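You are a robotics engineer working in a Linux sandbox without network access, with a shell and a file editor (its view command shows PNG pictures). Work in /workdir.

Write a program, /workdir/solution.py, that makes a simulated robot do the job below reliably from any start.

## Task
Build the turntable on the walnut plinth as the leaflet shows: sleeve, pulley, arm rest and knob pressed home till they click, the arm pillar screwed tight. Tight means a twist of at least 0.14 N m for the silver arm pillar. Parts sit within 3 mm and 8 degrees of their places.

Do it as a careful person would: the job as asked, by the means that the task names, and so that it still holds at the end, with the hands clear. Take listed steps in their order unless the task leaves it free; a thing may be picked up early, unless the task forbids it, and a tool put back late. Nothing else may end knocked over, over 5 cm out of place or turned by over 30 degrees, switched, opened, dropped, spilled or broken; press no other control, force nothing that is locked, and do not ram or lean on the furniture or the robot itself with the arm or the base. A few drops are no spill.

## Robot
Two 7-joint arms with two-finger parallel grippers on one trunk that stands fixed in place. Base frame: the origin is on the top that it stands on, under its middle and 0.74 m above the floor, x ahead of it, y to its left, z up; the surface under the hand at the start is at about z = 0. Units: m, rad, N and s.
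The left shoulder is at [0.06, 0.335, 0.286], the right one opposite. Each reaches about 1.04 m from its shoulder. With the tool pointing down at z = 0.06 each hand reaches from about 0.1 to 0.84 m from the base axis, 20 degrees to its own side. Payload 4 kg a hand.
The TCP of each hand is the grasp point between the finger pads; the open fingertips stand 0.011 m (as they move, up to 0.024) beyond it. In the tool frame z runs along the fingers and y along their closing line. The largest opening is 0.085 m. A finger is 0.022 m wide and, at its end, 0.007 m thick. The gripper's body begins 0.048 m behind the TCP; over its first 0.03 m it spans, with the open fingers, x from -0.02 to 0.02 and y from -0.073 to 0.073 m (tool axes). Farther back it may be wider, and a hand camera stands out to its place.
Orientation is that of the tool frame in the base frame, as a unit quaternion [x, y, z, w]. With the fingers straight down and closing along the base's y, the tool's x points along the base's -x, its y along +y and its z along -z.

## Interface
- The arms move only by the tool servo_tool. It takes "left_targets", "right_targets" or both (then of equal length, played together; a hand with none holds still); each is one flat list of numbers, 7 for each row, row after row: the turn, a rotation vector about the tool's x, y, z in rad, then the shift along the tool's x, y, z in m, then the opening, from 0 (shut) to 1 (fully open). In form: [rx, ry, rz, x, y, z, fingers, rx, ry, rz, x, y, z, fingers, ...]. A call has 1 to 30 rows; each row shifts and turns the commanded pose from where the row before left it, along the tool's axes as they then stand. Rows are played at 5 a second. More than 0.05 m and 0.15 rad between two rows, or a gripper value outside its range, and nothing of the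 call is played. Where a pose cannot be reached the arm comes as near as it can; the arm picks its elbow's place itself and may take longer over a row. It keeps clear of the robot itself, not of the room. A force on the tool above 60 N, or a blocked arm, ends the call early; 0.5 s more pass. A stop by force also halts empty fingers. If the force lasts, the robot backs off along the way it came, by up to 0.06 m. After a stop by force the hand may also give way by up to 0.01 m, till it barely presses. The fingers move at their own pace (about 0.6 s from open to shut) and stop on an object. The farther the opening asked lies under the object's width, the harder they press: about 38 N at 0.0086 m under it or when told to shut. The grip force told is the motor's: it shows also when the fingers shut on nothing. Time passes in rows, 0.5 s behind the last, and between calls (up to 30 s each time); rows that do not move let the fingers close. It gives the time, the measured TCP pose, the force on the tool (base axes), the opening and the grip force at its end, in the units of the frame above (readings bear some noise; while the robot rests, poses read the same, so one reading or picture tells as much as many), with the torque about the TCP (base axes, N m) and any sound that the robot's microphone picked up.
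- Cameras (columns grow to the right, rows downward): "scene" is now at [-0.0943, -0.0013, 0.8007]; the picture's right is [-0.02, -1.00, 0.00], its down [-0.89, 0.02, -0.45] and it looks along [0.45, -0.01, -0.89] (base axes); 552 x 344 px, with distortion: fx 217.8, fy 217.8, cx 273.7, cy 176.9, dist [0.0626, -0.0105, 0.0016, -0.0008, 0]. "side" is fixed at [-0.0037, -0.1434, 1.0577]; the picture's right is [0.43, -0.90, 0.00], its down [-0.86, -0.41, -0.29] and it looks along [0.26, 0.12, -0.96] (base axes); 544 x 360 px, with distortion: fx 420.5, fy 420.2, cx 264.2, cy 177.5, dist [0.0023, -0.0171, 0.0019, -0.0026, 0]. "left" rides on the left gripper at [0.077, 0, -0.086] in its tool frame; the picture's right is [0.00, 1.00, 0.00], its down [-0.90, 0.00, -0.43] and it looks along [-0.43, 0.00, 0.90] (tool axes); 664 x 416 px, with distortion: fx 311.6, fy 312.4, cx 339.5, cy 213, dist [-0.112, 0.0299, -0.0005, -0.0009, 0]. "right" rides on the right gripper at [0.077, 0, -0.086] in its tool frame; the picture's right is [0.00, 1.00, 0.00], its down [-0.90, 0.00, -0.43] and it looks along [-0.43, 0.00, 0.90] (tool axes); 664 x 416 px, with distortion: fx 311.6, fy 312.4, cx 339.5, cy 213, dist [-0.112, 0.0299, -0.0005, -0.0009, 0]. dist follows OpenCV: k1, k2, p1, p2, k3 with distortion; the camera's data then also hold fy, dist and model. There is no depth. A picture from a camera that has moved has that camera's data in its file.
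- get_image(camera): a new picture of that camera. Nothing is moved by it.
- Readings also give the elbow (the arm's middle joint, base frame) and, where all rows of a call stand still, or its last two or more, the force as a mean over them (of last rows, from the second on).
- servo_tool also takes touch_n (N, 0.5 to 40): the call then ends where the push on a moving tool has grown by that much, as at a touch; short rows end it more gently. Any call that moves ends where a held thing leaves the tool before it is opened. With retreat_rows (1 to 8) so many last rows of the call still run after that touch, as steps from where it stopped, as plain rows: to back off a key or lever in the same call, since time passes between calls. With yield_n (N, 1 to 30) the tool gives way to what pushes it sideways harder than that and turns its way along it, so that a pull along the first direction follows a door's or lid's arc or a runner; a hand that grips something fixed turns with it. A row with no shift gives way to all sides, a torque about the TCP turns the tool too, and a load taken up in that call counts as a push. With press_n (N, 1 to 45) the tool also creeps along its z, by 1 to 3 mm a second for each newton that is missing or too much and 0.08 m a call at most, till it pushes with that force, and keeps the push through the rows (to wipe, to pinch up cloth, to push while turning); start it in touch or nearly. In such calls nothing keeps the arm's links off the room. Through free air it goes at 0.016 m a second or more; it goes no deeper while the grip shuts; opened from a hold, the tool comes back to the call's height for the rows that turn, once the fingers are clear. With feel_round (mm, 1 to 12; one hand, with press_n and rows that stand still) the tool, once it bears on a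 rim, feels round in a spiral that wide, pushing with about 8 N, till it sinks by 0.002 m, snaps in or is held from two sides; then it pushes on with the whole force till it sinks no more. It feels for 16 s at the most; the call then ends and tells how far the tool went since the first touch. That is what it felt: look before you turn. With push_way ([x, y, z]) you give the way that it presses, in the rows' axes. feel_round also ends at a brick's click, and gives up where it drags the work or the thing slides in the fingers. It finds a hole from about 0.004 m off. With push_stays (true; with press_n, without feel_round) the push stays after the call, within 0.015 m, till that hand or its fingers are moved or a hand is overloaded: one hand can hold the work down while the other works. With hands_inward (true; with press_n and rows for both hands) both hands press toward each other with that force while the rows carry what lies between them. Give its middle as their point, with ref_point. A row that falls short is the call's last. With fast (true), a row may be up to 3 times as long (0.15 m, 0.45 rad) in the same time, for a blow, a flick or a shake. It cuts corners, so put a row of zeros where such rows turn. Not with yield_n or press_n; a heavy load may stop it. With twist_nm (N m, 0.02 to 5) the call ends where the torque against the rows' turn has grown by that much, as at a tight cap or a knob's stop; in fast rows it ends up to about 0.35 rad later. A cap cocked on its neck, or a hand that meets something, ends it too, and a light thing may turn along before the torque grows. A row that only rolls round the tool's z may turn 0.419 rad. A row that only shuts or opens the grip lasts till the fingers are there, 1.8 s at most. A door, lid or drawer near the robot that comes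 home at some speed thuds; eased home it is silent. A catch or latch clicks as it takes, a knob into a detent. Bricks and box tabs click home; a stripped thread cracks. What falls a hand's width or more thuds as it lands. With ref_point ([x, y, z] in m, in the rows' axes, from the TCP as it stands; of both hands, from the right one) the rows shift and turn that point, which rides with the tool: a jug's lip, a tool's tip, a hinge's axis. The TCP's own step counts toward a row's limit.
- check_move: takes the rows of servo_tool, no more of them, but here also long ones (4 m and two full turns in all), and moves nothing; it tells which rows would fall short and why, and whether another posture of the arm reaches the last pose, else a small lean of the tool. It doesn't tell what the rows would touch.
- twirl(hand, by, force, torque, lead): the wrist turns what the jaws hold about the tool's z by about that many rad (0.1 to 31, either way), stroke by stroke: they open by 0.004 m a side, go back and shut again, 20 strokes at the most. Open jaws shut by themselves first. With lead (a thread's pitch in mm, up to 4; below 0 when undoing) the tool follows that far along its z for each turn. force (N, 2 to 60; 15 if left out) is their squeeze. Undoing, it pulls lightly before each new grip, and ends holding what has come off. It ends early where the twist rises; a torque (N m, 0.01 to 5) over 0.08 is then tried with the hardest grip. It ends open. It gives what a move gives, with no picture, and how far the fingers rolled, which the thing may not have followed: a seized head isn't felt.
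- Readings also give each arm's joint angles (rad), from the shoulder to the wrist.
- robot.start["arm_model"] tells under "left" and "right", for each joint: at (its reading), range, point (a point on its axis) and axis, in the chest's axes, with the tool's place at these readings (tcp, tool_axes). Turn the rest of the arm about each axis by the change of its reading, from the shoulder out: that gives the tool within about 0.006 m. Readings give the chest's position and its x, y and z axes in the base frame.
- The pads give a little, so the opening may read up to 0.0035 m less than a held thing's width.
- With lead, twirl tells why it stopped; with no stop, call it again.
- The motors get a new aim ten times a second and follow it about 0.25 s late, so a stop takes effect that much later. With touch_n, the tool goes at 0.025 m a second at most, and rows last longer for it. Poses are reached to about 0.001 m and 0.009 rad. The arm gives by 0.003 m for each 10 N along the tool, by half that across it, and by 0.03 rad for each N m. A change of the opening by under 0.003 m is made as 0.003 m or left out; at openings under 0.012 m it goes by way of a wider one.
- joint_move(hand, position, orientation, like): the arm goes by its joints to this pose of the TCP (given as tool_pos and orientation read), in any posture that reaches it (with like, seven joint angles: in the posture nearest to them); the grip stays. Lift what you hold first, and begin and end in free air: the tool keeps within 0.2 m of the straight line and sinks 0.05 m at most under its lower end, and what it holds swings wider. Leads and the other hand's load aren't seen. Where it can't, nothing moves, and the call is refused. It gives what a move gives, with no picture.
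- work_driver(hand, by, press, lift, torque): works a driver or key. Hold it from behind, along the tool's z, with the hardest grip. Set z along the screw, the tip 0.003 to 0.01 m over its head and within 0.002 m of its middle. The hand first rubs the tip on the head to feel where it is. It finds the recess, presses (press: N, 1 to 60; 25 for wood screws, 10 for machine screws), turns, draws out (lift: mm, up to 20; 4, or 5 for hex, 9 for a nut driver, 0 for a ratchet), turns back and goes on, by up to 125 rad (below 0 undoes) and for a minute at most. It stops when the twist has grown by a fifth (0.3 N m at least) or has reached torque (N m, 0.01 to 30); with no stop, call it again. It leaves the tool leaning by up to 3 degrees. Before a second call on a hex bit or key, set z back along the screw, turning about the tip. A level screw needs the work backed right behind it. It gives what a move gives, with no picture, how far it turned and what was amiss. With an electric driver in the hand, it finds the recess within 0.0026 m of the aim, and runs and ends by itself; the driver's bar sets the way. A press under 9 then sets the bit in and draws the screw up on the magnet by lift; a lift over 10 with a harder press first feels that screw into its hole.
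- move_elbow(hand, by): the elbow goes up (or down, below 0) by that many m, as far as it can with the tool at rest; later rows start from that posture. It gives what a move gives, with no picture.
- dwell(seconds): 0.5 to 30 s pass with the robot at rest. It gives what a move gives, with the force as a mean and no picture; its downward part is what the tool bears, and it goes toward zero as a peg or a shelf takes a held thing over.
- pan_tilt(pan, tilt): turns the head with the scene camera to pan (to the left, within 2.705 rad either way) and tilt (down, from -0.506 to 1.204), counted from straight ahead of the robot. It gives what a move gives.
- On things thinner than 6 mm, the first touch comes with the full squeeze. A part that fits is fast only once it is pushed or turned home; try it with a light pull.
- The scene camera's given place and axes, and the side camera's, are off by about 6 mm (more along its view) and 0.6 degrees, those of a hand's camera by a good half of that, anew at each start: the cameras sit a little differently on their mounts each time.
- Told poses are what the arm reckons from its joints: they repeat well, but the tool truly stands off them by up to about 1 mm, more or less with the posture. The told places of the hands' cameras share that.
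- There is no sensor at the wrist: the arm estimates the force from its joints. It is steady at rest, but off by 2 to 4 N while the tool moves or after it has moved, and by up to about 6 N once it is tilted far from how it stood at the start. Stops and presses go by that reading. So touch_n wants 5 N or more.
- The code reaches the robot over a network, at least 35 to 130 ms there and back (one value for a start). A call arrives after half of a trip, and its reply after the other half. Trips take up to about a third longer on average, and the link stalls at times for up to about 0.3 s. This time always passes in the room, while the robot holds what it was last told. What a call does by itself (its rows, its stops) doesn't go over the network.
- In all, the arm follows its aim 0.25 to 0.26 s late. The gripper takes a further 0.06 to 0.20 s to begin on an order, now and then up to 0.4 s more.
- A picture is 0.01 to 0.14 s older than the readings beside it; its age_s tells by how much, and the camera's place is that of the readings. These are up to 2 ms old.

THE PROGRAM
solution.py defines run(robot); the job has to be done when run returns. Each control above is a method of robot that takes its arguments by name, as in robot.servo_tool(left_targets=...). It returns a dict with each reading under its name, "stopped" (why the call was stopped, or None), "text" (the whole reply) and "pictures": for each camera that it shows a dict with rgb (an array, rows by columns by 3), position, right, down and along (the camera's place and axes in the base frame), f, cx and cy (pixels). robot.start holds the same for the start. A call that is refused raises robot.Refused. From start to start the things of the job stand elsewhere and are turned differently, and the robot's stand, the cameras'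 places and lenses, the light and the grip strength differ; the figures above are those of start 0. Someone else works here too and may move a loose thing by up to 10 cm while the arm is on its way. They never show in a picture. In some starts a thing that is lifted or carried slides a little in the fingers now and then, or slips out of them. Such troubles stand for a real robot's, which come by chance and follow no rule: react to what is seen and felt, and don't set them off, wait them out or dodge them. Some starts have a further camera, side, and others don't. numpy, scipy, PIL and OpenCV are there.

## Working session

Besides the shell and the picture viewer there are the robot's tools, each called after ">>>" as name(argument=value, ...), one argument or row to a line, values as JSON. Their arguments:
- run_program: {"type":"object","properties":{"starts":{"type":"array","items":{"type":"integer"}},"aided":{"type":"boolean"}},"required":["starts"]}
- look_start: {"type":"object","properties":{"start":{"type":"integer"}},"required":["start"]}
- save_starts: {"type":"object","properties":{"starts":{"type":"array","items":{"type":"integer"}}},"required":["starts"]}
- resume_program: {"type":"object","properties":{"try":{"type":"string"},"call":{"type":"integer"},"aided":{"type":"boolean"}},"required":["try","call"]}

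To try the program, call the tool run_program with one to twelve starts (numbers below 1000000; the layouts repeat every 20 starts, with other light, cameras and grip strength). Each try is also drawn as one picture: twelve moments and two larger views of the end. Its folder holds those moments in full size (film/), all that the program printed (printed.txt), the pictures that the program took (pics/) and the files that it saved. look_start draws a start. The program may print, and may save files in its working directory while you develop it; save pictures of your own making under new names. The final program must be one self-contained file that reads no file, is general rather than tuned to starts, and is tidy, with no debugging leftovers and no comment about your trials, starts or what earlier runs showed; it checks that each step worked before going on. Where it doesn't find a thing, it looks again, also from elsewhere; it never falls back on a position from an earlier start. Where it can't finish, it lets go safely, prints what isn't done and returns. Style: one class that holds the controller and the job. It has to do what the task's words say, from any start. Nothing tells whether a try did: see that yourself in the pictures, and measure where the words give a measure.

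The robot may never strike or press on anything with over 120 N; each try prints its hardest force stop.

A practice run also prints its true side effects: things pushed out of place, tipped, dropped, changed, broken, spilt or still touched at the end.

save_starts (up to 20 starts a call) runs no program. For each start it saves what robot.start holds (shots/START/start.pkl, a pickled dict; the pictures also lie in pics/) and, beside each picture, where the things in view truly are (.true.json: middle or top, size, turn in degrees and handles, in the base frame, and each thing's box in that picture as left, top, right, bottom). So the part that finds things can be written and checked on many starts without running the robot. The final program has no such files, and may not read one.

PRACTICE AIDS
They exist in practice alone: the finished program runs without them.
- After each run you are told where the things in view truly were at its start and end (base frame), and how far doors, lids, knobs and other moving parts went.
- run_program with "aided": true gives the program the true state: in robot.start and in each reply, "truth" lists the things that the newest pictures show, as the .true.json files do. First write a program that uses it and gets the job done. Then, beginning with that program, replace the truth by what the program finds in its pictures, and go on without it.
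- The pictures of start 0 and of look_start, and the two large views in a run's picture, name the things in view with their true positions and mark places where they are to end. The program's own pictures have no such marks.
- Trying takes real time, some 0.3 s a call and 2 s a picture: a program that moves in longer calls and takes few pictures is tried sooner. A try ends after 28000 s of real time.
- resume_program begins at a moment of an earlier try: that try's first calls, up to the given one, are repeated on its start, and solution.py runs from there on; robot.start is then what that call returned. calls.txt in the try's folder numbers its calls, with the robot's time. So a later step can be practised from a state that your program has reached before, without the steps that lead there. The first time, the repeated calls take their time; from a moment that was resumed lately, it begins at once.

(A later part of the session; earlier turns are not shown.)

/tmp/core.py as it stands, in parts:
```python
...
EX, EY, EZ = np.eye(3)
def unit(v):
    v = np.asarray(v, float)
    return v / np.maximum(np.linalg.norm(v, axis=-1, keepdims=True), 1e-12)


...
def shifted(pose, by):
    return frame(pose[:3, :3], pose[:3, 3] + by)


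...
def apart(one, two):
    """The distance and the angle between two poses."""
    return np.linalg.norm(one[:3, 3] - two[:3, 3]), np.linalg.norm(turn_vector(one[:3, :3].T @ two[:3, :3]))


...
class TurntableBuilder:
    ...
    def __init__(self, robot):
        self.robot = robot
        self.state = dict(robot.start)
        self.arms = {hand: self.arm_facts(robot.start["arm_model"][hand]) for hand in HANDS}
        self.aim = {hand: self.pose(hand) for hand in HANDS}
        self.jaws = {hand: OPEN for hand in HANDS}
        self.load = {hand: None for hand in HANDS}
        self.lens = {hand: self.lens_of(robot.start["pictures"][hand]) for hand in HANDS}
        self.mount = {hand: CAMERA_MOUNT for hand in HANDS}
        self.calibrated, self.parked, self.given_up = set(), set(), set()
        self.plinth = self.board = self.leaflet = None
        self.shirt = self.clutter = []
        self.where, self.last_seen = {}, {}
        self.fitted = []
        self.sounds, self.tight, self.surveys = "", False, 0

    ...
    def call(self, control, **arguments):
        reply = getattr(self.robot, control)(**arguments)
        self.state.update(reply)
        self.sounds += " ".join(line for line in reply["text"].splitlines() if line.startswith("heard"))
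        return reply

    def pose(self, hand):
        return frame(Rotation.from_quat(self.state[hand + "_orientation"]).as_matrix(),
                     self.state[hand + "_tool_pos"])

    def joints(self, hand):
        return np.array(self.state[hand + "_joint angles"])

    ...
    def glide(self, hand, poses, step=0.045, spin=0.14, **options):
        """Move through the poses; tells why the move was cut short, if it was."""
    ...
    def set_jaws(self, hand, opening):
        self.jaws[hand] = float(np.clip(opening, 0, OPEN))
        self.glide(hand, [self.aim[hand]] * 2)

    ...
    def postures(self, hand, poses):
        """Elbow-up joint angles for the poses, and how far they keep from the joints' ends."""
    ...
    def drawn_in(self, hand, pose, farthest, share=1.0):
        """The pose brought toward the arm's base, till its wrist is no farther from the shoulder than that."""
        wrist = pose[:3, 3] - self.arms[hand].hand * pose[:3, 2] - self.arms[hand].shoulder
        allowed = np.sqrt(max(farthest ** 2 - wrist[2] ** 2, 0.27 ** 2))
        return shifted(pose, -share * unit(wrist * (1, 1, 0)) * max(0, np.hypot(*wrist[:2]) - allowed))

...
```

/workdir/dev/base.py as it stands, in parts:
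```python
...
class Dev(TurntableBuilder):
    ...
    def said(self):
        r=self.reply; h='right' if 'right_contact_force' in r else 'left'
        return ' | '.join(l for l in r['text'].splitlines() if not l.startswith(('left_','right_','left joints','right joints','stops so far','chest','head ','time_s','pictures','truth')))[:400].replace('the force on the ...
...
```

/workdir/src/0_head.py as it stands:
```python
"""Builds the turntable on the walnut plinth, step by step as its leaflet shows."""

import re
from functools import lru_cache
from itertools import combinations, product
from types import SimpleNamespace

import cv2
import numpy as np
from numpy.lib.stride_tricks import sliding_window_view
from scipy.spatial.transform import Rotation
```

View /workdir/v/a.png

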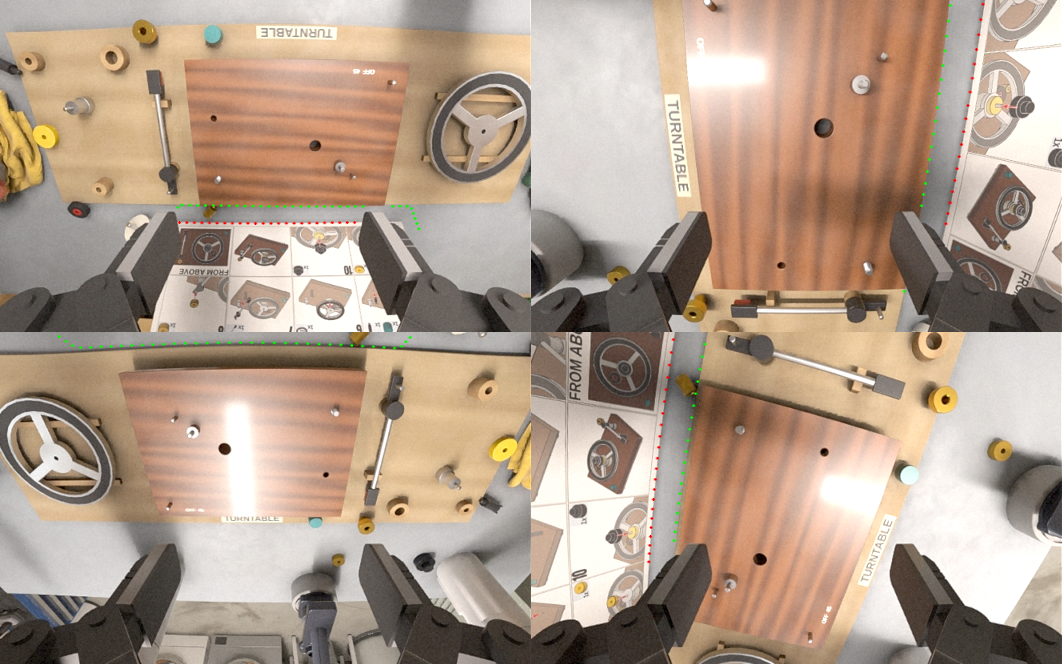

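```bash
cd /workdir && sed -n 99,104p runs/025_start74/calls.txt; cat > dev/x2.py <<'E'
def main(b):
    h='right'; here=b.pose(h); print(b.joints(h),here[:3,3],here[:3,2])
    for dz,far in ((0,1),(0.05,1),(0.1,1),(0,0.55)):
        goal=b.drawn_in(h,shifted(here,dz*EZ),far); (a,),(room,)=b.postures(h,goal[None]); print(a,room)
        try:
            b.call("joint_move", hand=h, position=goal[:3, 3].tolist(), like=a.tolist(),orientation=Rotation.from_matrix(goal[:3, :3]).as_quat().tolist()); print('ok',b.joints(h)); break
        except b.robot.Refused as e: print('refused',e)
E
cat core.py dev/base.py dev/x2.py | sed 's/self.lens = {hand: self.lens_of(robot.start\["pictures"\]\[hand\]) for hand in HANDS}/self.lens = None/; s/self.arms = {hand: self.arm_facts(robot.start\["arm_model"\]\[hand\]) for hand in HANDS}/self.arms = pickle.load(open("\/workdir\/runs\/025_start74\/cp_pulley.pkl","rb"))["arms"]/' > solution.py; python3 -m py_compile solution.py
```

```text
99 165.9 s servo_tool
100 166.8 s servo_tool
101 166.9 s check_move
102 168.3 s servo_tool
103 168.5 s check_move
104 169.2 s servo_tool
```

>>> resume_program(
  try="025_start74",
  call=102,
)

```text
start 74: the program ran to its end; ended at 169 s after 4 calls; force stops 0; side effects: deck pulley is still touched; picture: runs/026_start74/film.png
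truly, at the start (base frame, m): walnut plinth middle [0.347, -0.07, 0.042], turned -90.0 degrees; brass counterweight middle [0.081, -0.211, 0.006], turned -158.0 degrees; yellow singles adapter middle [0.474, -0.454, 0.014], turned -105.0 degrees; black record weight middle [0.37, -0.455, 0.023], turned -90.0 degrees; cream drive hub middle [0.466, -0.34, 0.046], turned -157.0 degrees; spoked platter middle [0.335, 0.23, 0.022], turned -90.0 degrees; tonearm middle [0.349, -0.265, 0.033], turned -90.0 degrees; brass bearing sleeve middle [0.16, -0.218, 0.014], turned 154.0 degrees; brass motor pulley middle [0.204, -0.394, 0.017], turned -141.0 degrees; black arm rest middle [0.271, -0.47, 0.017], turned -74.0 degrees; teal speed knob middle [0.279, -0.328, 0.018], turned 25.0 degrees; silver arm pillar middle [0.3, -0.39, 0.033], turned -90.0 degrees; turntable leaflet middle [0.606, -0.046, 0.133], turned -93.0 degrees; yellow t-shirt middle [0.384, -0.6, 0.035], its own corners (two of the hem, then the upper outer ends) [[0.303, -0.595, 0.002], [0.379, -0.577, 0.001], [0.4, -0.698, 0.001], [0.323, -0.527, 0.003]], the middle of its top edge [0.476, -0.653, 0.002], 17% lying open; turntable project board middle [0.335, -0.07, 0.017], turned -90.0 degrees; ten millimeter bolt middle [0.813, -0.051, 0.088], turned 70.0 degrees
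truly, at the end (base frame, m): walnut plinth middle [0.347, -0.07, 0.042], turned -90.0 degrees; rubber idler wheel middle [0.113, -0.489, 0.006], turned -83.0 degrees; brass counterweight middle [0.081, -0.211, 0.006], turned -158.0 degrees; yellow singles adapter middle [0.474, -0.454, 0.014], turned -105.0 degrees; black record weight middle [0.37, -0.455, 0.023], turned -90.0 degrees; cream drive hub middle [0.466, -0.34, 0.046], turned -157.0 degrees; spoked platter middle [0.335, 0.23, 0.022], turned -90.0 degrees; tonearm middle [0.349, -0.265, 0.033], turned -90.0 degrees; brass bearing sleeve middle [0.16, -0.218, 0.014], turned 154.0 degrees; brass motor pulley middle [0.204, -0.395, 0.219], turned -141.0 degrees; black arm rest middle [0.271, -0.471, 0.017], turned -74.0 degrees; teal speed knob middle [0.279, -0.328, 0.018], turned 26.0 degrees; silver arm pillar middle [0.3, -0.39, 0.033], turned -90.0 degrees; yellow t-shirt middle [0.384, -0.6, 0.035], its own corners (two of the hem, then the upper outer ends) [[0.303, -0.595, 0.002], [0.379, -0.577, 0.001], [0.4, -0.698, 0.001], [0.323, -0.527, 0.003]], the middle of its top edge [0.476, -0.653, 0.002], 17% lying open; green shorts middle [0.364, 0.464, 0.033], its own corners (two of the hem, then the upper outer ends) [[0.354, 0.418, 0.001], [0.484, 0.427, 0.001], [0.483, 0.532, 0.006], [0.334, 0.557, 0.002]], the middle of its top edge [0.44, 0.484, 0.001], 18% lying open; turntable project board middle [0.335, -0.07, 0.017], turned -90.0 degrees
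truly, parts that move: filament printer start key slides from 0 (shut) to 3 (open) mm: -0 at the start, -0 to -0 on the way, -0 at the end; filament printer power switch slides from 0 (shut) to 14 (open) mm: 0 at the start, 0 to 0 on the way, 0 at the end; filament printer bed slides from 0 (shut) to 130 (open) mm: 0 at the start, 0 to 0 on the way, 0 at the end
[ 1.49 -0.61  1.81  2.04  0.17  1.5  -0.73] [ 0.21 -0.41  0.24] [-0.37  0.49 -0.79]
[-0.71  0.28  0.    2.01 -0.13  1.51 -0.12] 0.5200744107434518
refused it found no way there; nothing moved
[-0.71  0.2   0.    1.92 -0.13  1.67 -0.14] 0.3701654744719567
refused it found no way there; nothing moved
[-0.71  0.15  0.    1.81 -0.13  1.83 -0.16] 0.20768507949963277
refused it found no way there; nothing moved
[-0.71  0.28  0.    2.01 -0.13  1.51 -0.12] 0.5200744107434518
refused it found no way there; nothing moved
```

```bash
cd /workdir && cat > dev/x2.py <<'E'
def main(b):
    h='right'
    def jm(goal):
        (a,),(room,)=b.postures(h,goal[None]); print(' to',a,round(room,2))
        try:
            t=b.state['time_s']; b.call("joint_move", hand=h, position=goal[:3, 3].tolist(), like=a.tolist(),orientation=Rotation.from_matrix(goal[:3, :3]).as_quat().tolist()); print(' ok',b.joints(h),b.state['time_s']-t); return True
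        except b.robot.Refused as e: print(' refused',e)
    here=b.pose(h); b.jaws[h]=0
    for k in range(2):
        t=b.state['time_s']; b.call('move_elbow',hand=h,by=0.25); print('elbow',b.joints(h),b.state[h+'_elbow'],b.said(),b.state['time_s']-t,apart(b.pose(h),here))
    if jm(here): return
    for k in range(3):
        out=unit((here[:3,3]-b.arms[h].hand*here[:3,2]-b.arms[h].shoulder)*(1,1,0)); here=shifted(here,-0.04*out+0.02*EZ); b.glide(h,[here]); print(b.joints(h))
        if jm(here): return
E
cat core.py dev/base.py dev/x2.py | sed 's/self.lens = {hand: self.lens_of(robot.start\["pictures"\]\[hand\]) for hand in HANDS}/self.lens = None/; s/self.arms = {hand: self.arm_facts(robot.start\["arm_model"\]\[hand\]) for hand in HANDS}/self.arms = pickle.load(open("\/workdir\/runs\/025_start74\/cp_pulley.pkl","rb"))["arms"]/' > solution.py; python3 -m py_compile solution.py; grep -h "unwind" runs/02[1-5]_*/log.txt | awk '{ $1="";$2="";$3=""; print}' | sed -E 's/ +/ /g' | grep -v "False" | head -30
```

```text
 unwind True [-2.88 0.65 -1.76 2.13 0.68 1.25 -0.89] [-1.76 -0.01 -0.05 2.1 0. 1.05 0.01]
 unwind True [ 2.48 -0.37 1.76 2.03 0.02 0.98 1.39] [ 0.47 0.14 0.02 2. -0.41 1.07 1.85]
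 unwind True [-0.93 0. 0.78 2.16 0. 0.98 0.01] [-1.18 -0.02 0.51 2.11 0.02 1.04 -0.02]
 unwind True [ 2.49 -0.36 1.8 2.02 0. 0.99 1.42] [ 0.42 0.14 -0.04 1.99 -0.39 1.07 1.84]
 unwind True [ 2.46 -0.65 2.04 2.2 -0.15 0.58 -1.5 ] [ 0.13 0.24 -0.01 2.06 -0.74 1.08 -1.01]
 unwind True [ 2.67 -0.43 1.86 1.76 0.07 1.17 1.31] [ 0.47 0.21 -0.01 1.73 -0.37 1.24 1.74]
 unwind True [ 0.04 0.95 0.52 0.75 -0.5 1.8 2.84] [-0.12 0.93 0.02 0.65 -0.15 1.83 2.65]
 unwind True [ 2.52 -0.36 2.67 2.42 0.4 0.43 -3.07] [-0.15 -0.02 0. 2.12 0.01 1.05 -2.73]
 unwind True [ 2.9 -0.58 1.93 1.56 0.2 1.32 1.41] [ 0.52 0.35 -0.01 1.53 -0.34 1.36 1.91]
 unwind True [ 2.47 -0.47 1.67 1.83 0.14 1.18 1.27] [ 0.39 0.16 -0.01 1.8 -0.36 1.25 1.81]
 unwind True [-0.76 0. 0.99 2.18 0. 0.97 0.05] [-1.31 -0.03 0.43 2.12 0.01 1.05 0.02]
 unwind True [ 2.61 -0.44 1.74 1.8 0.11 1.15 1.22] [ 0.54 0.17 0.03 1.77 -0.38 1.23 1.72]
 unwind True [ 2.56 -0.97 1.84 1.13 0.92 1.62 -0.29] [-0.04 0.68 0.02 1.1 -0.01 1.37 0.24]
 unwind True [-2.58 -0.74 -1.89 1.46 -0.7 1.45 0.21] [-0.06 0.46 0.01 1.48 -0.01 1.2 -0.42]
 unwind True [ 2.78 -0.85 2.14 1.11 0.69 1.5 -2.67] [ 0.12 0.69 0.03 1.08 -0.02 1.38 -2.26]
 unwind True [ 2.65 -0.41 1.83 1.78 0.06 1.16 1.3 ] [ 0.49 0.19 -0.01 1.75 -0.36 1.24 1.72]
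 unwind True [ 2.72 -1.2 1.4 2.19 1.11 1.3 0.33] [ 0.5 0.14 0.02 1.96 -0.23 1.06 1.73]
 unwind True [ 3.06 -0.89 1.65 0.85 0.98 1.94 0.93] [ 0.38 0.61 -0.01 0.82 0.01 1.71 1.39]
 unwind True [ 2.69 -0.92 2.02 1.98 0.22 0.86 -1.49] [ 0.29 0.39 0. 1.83 -0.58 1.33 -0.81]
```

>>> resume_program(
  try="025_start74",
  call=102,
)

```text
start 74: the program ran to its end; ended at 175 s after 9 calls; force stops 0; side effects: deck pulley is still touched; picture: runs/027_start74/film.png
truly, at the start (base frame, m): walnut plinth middle [0.347, -0.07, 0.042], turned -90.0 degrees; brass counterweight middle [0.081, -0.211, 0.006], turned -158.0 degrees; yellow singles adapter middle [0.474, -0.454, 0.014], turned -105.0 degrees; black record weight middle [0.37, -0.455, 0.023], turned -90.0 degrees; cream drive hub middle [0.466, -0.34, 0.046], turned -157.0 degrees; spoked platter middle [0.335, 0.23, 0.022], turned -90.0 degrees; tonearm middle [0.349, -0.265, 0.033], turned -90.0 degrees; brass bearing sleeve middle [0.16, -0.218, 0.014], turned 154.0 degrees; brass motor pulley middle [0.204, -0.394, 0.017], turned -141.0 degrees; black arm rest middle [0.271, -0.47, 0.017], turned -74.0 degrees; teal speed knob middle [0.279, -0.328, 0.018], turned 25.0 degrees; silver arm pillar middle [0.3, -0.39, 0.033], turned -90.0 degrees; turntable leaflet middle [0.606, -0.046, 0.133], turned -93.0 degrees; yellow t-shirt middle [0.384, -0.6, 0.035], its own corners (two of the hem, then the upper outer ends) [[0.303, -0.595, 0.002], [0.379, -0.577, 0.001], [0.4, -0.698, 0.001], [0.323, -0.527, 0.003]], the middle of its top edge [0.476, -0.653, 0.002], 17% lying open; turntable project board middle [0.335, -0.07, 0.017], turned -90.0 degrees; ten millimeter bolt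 middle [0.813, -0.051, 0.088], turned 70.0 degrees
truly, at the end (base frame, m): walnut plinth middle [0.347, -0.07, 0.042], turned -90.0 degrees; rubber idler wheel middle [0.113, -0.489, 0.006], turned -83.0 degrees; brass counterweight middle [0.081, -0.211, 0.006], turned -158.0 degrees; yellow singles adapter middle [0.474, -0.454, 0.014], turned -105.0 degrees; black record weight middle [0.37, -0.455, 0.023], turned -90.0 degrees; cream drive hub middle [0.466, -0.34, 0.046], turned -157.0 degrees; spoked platter middle [0.335, 0.23, 0.022], turned -90.0 degrees; tonearm middle [0.349, -0.265, 0.033], turned -90.0 degrees; brass bearing sleeve middle [0.16, -0.218, 0.014], turned 154.0 degrees; brass motor pulley middle [0.143, -0.342, 0.259], turned -141.0 degrees; black arm rest middle [0.271, -0.471, 0.017], turned -74.0 degrees; teal speed knob middle [0.279, -0.328, 0.018], turned 26.0 degrees; silver arm pillar middle [0.3, -0.39, 0.033], turned -90.0 degrees; green shorts middle [0.364, 0.464, 0.033], its own corners (two of the hem, then the upper outer ends) [[0.354, 0.418, 0.001], [0.484, 0.427, 0.001], [0.483, 0.532, 0.006], [0.334, 0.557, 0.002]], the middle of its top edge [0.44, 0.484, 0.001], 18% lying open; yellow t-shirt middle [0.384, -0.6, 0.035], its own corners (two of the hem, then the upper outer ends) [[0.303, -0.595, 0.002], [0.379, -0.577, 0.001], [0.4, -0.698, 0.001], [0.323, -0.527, 0.003]], the middle of its top edge [0.476, -0.653, 0.002], 17% lying open; turntable project board middle [0.335, -0.07, 0.017], turned -90.0 degrees
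elbow [ 2.16 -0.28  2.89  2.02 -0.06  1.5  -0.14] [0.14, -0.4163, 0.6902] right hand out of reach, approached as far as the arm can: row 1 2.799999999999983 (np.float64(0.0005385164807134735), np.float64(0.002679425053509581))
elbow [ 2.16 -0.28  2.88  2.02 -0.06  1.5  -0.14] [0.14, -0.4171, 0.6901] right hand out of reach, approached as far as the arm can: row 1 0.9000000000000057 (np.float64(0.00037416573867741224), np.float64(0.0019859004424990345))
 to [-0.71  0.28  0.    2.01 -0.13  1.51 -0.12] 0.52
 refused it found no way there; nothing moved
[ 2.04 -0.17  2.77  2.1  -0.07  1.54 -0.14]
 to [-0.71  0.16  0.    2.09 -0.13  1.54 -0.12] 0.44
 refused it found no way there; nothing moved
[ 1.99 -0.03  2.77  2.16 -0.08  1.61 -0.08]
 to [-0.71  0.04  0.    2.15 -0.13  1.6  -0.13] 0.38
 refused it found no way there; nothing moved
[ 1.99 -0.03  2.77  2.16 -0.08  1.61 -0.08]
 to [-0.71 -0.09  0.    2.2  -0.13  1.68 -0.14] 0.33
 refused it found no way there; nothing moved
```

```bash
cd /workdir && cat > dev/x2.py <<'E'
def main(b):
    h='right'
    def jm(tag,goal,like=None):
        try:
            t=b.state['time_s']; b.call("joint_move", hand=h, position=goal[:3, 3].tolist(), orientation=Rotation.from_matrix(goal[:3, :3]).as_quat().tolist(),**({} if like is None else dict(like=list(map(float,like))))); print(tag,'ok',b.joints(h),round(b.state['time_s']-t,1)); b.aim[h]=b.pose(h); return True
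        except b.robot.Refused as e: print(tag,'refused',str(e)[:20])
    here=b.pose(h); b.jaws[h]=0
    jm('small',shifted(here,0.03*EZ),b.joints(h))
    b.call('move_elbow',hand=h,by=0.25)
    out=unit((here[:3,3]-b.arms[h].hand*here[:3,2]-b.arms[h].shoulder)*(1,1,0)); here=shifted(here,-0.085*out+0.04*EZ); b.glide(h,[here]); print(b.joints(h))
    a=b.postures(h,here[None])[0][0]
    for share in (0.34,0.5,1):
        if not jm(f'hop{share}',here,b.joints(h)+share*(a-b.joints(h))): break
    else: return
    b.set_jaws(h,0.03); jm('empty',here,a)
E
cat core.py dev/base.py dev/x2.py | sed 's/self.lens = {hand: self.lens_of(robot.start\["pictures"\]\[hand\]) for hand in HANDS}/self.lens = None/; s/self.arms = {hand: self.arm_facts(robot.start\["arm_model"\]\[hand\]) for hand in HANDS}/self.arms = pickle.load(open("\/workdir\/runs\/025_start74\/cp_pulley.pkl","rb"))["arms"]/' > solution.py; python3 -m py_compile solution.py
```

```text
(no output)
```

>>> resume_program(
  try="025_start74",
  call=102,
)

```text
start 74: the program ran to its end; ended at 180 s after 6 calls; force stops 0; side effects: none; picture: runs/028_start74/film.png
truly, at the start (base frame, m): walnut plinth middle [0.347, -0.07, 0.042], turned -90.0 degrees; brass counterweight middle [0.081, -0.211, 0.006], turned -158.0 degrees; yellow singles adapter middle [0.474, -0.454, 0.014], turned -105.0 degrees; black record weight middle [0.37, -0.455, 0.023], turned -90.0 degrees; cream drive hub middle [0.466, -0.34, 0.046], turned -157.0 degrees; spoked platter middle [0.335, 0.23, 0.022], turned -90.0 degrees; tonearm middle [0.349, -0.265, 0.033], turned -90.0 degrees; brass bearing sleeve middle [0.16, -0.218, 0.014], turned 154.0 degrees; brass motor pulley middle [0.204, -0.394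, 0.017], turned -141.0 degrees; black arm rest middle [0.271, -0.47, 0.017], turned -74.0 degrees; teal speed knob middle [0.279, -0.328, 0.018], turned 25.0 degrees; silver arm pillar middle [0.3, -0.39, 0.033], turned -90.0 degrees; turntable leaflet middle [0.606, -0.046, 0.133], turned -93.0 degrees; yellow t-shirt middle [0.384, -0.6, 0.035], its own corners (two of the hem, then the upper outer ends) [[0.303, -0.595, 0.002], [0.379, -0.577, 0.001], [0.4, -0.698, 0.001], [0.323, -0.527, 0.003]], the middle of its top edge [0.476, -0.653, 0.002], 17% lying open; turntable project board middle [0.335, -0.07, 0.017], turned -90.0 degrees; ten millimeter bolt middle [0.813, -0.051, 0.088], turned 70.0 degrees
truly, at the end (base frame, m): walnut plinth middle [0.347, -0.07, 0.042], turned -90.0 degrees; rubber idler wheel middle [0.113, -0.489, 0.006], turned -83.0 degrees; brass counterweight middle [0.081, -0.211, 0.006], turned -158.0 degrees; yellow singles adapter middle [0.474, -0.454, 0.014], turned -105.0 degrees; black record weight middle [0.37, -0.455, 0.023], turned -90.0 degrees; cream drive hub middle [0.466, -0.34, 0.046], turned -157.0 degrees; spoked platter middle [0.335, 0.23, 0.022], turned -90.0 degrees; tonearm middle [0.349, -0.265, 0.033], turned -90.0 degrees; brass bearing sleeve middle [0.16, -0.218, 0.014], turned 154.0 degrees; brass motor pulley middle [0.179, -0.265, 0.008], turned -98.0 degrees; black arm rest middle [0.271, -0.471, 0.017], turned -74.0 degrees; teal speed knob middle [0.279, -0.328, 0.018], turned 26.0 degrees; silver arm pillar middle [0.3, -0.39, 0.033], turned -90.0 degrees; yellow t-shirt middle [0.384, -0.6, 0.035], its own corners (two of the hem, then the upper outer ends) [[0.303, -0.595, 0.002], [0.379, -0.577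, 0.001], [0.4, -0.698, 0.001], [0.323, -0.527, 0.003]], the middle of its top edge [0.476, -0.653, 0.002], 17% lying open; green shorts middle [0.364, 0.464, 0.033], its own corners (two of the hem, then the upper outer ends) [[0.354, 0.418, 0.001], [0.484, 0.427, 0.001], [0.483, 0.532, 0.006], [0.334, 0.557, 0.002]], the middle of its top edge [0.44, 0.484, 0.001], 18% lying open; turntable project board middle [0.335, -0.07, 0.017], turned -90.0 degrees
small ok [ 1.44 -0.56  1.76  1.99  0.13  1.59 -0.71] 1.0
[ 2.06 -0.02  2.86  2.17 -0.08  1.61 -0.07]
hop0.34 refused it found no way ther
empty ok [ 0.94 -0.01  1.71  2.17 -0.1   1.59 -0.12] 5.2
```

```bash
cd /workdir; wc -l src/*.py; cat build.sh
```

```text
    12 src/0_head.py
   271 src/a_geo.py
   303 src/b_models.py
   330 src/c_move.py
   282 src/d_see.py
   306 src/e_find.py
   138 src/f_plan.py
   268 src/g_hands.py
   187 src/h_track.py
   168 src/i_job.py
     4 src/z_run.py
  2269 total
#!/bin/bash
# usage: build.sh [devfile]   (no arg = final)
cd /workdir
cat src/0_head.py src/[a-y]_*.py > /tmp/core.py
if [ -z "$1" ]; then cat /tmp/core.py src/z_run.py > solution.py; else cat /tmp/core.py dev/base.py dev/xlib.py dev/$1.py > solution.py; fi
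cp /tmp/core.py core.py
python3 -m py_compile solution.py
```

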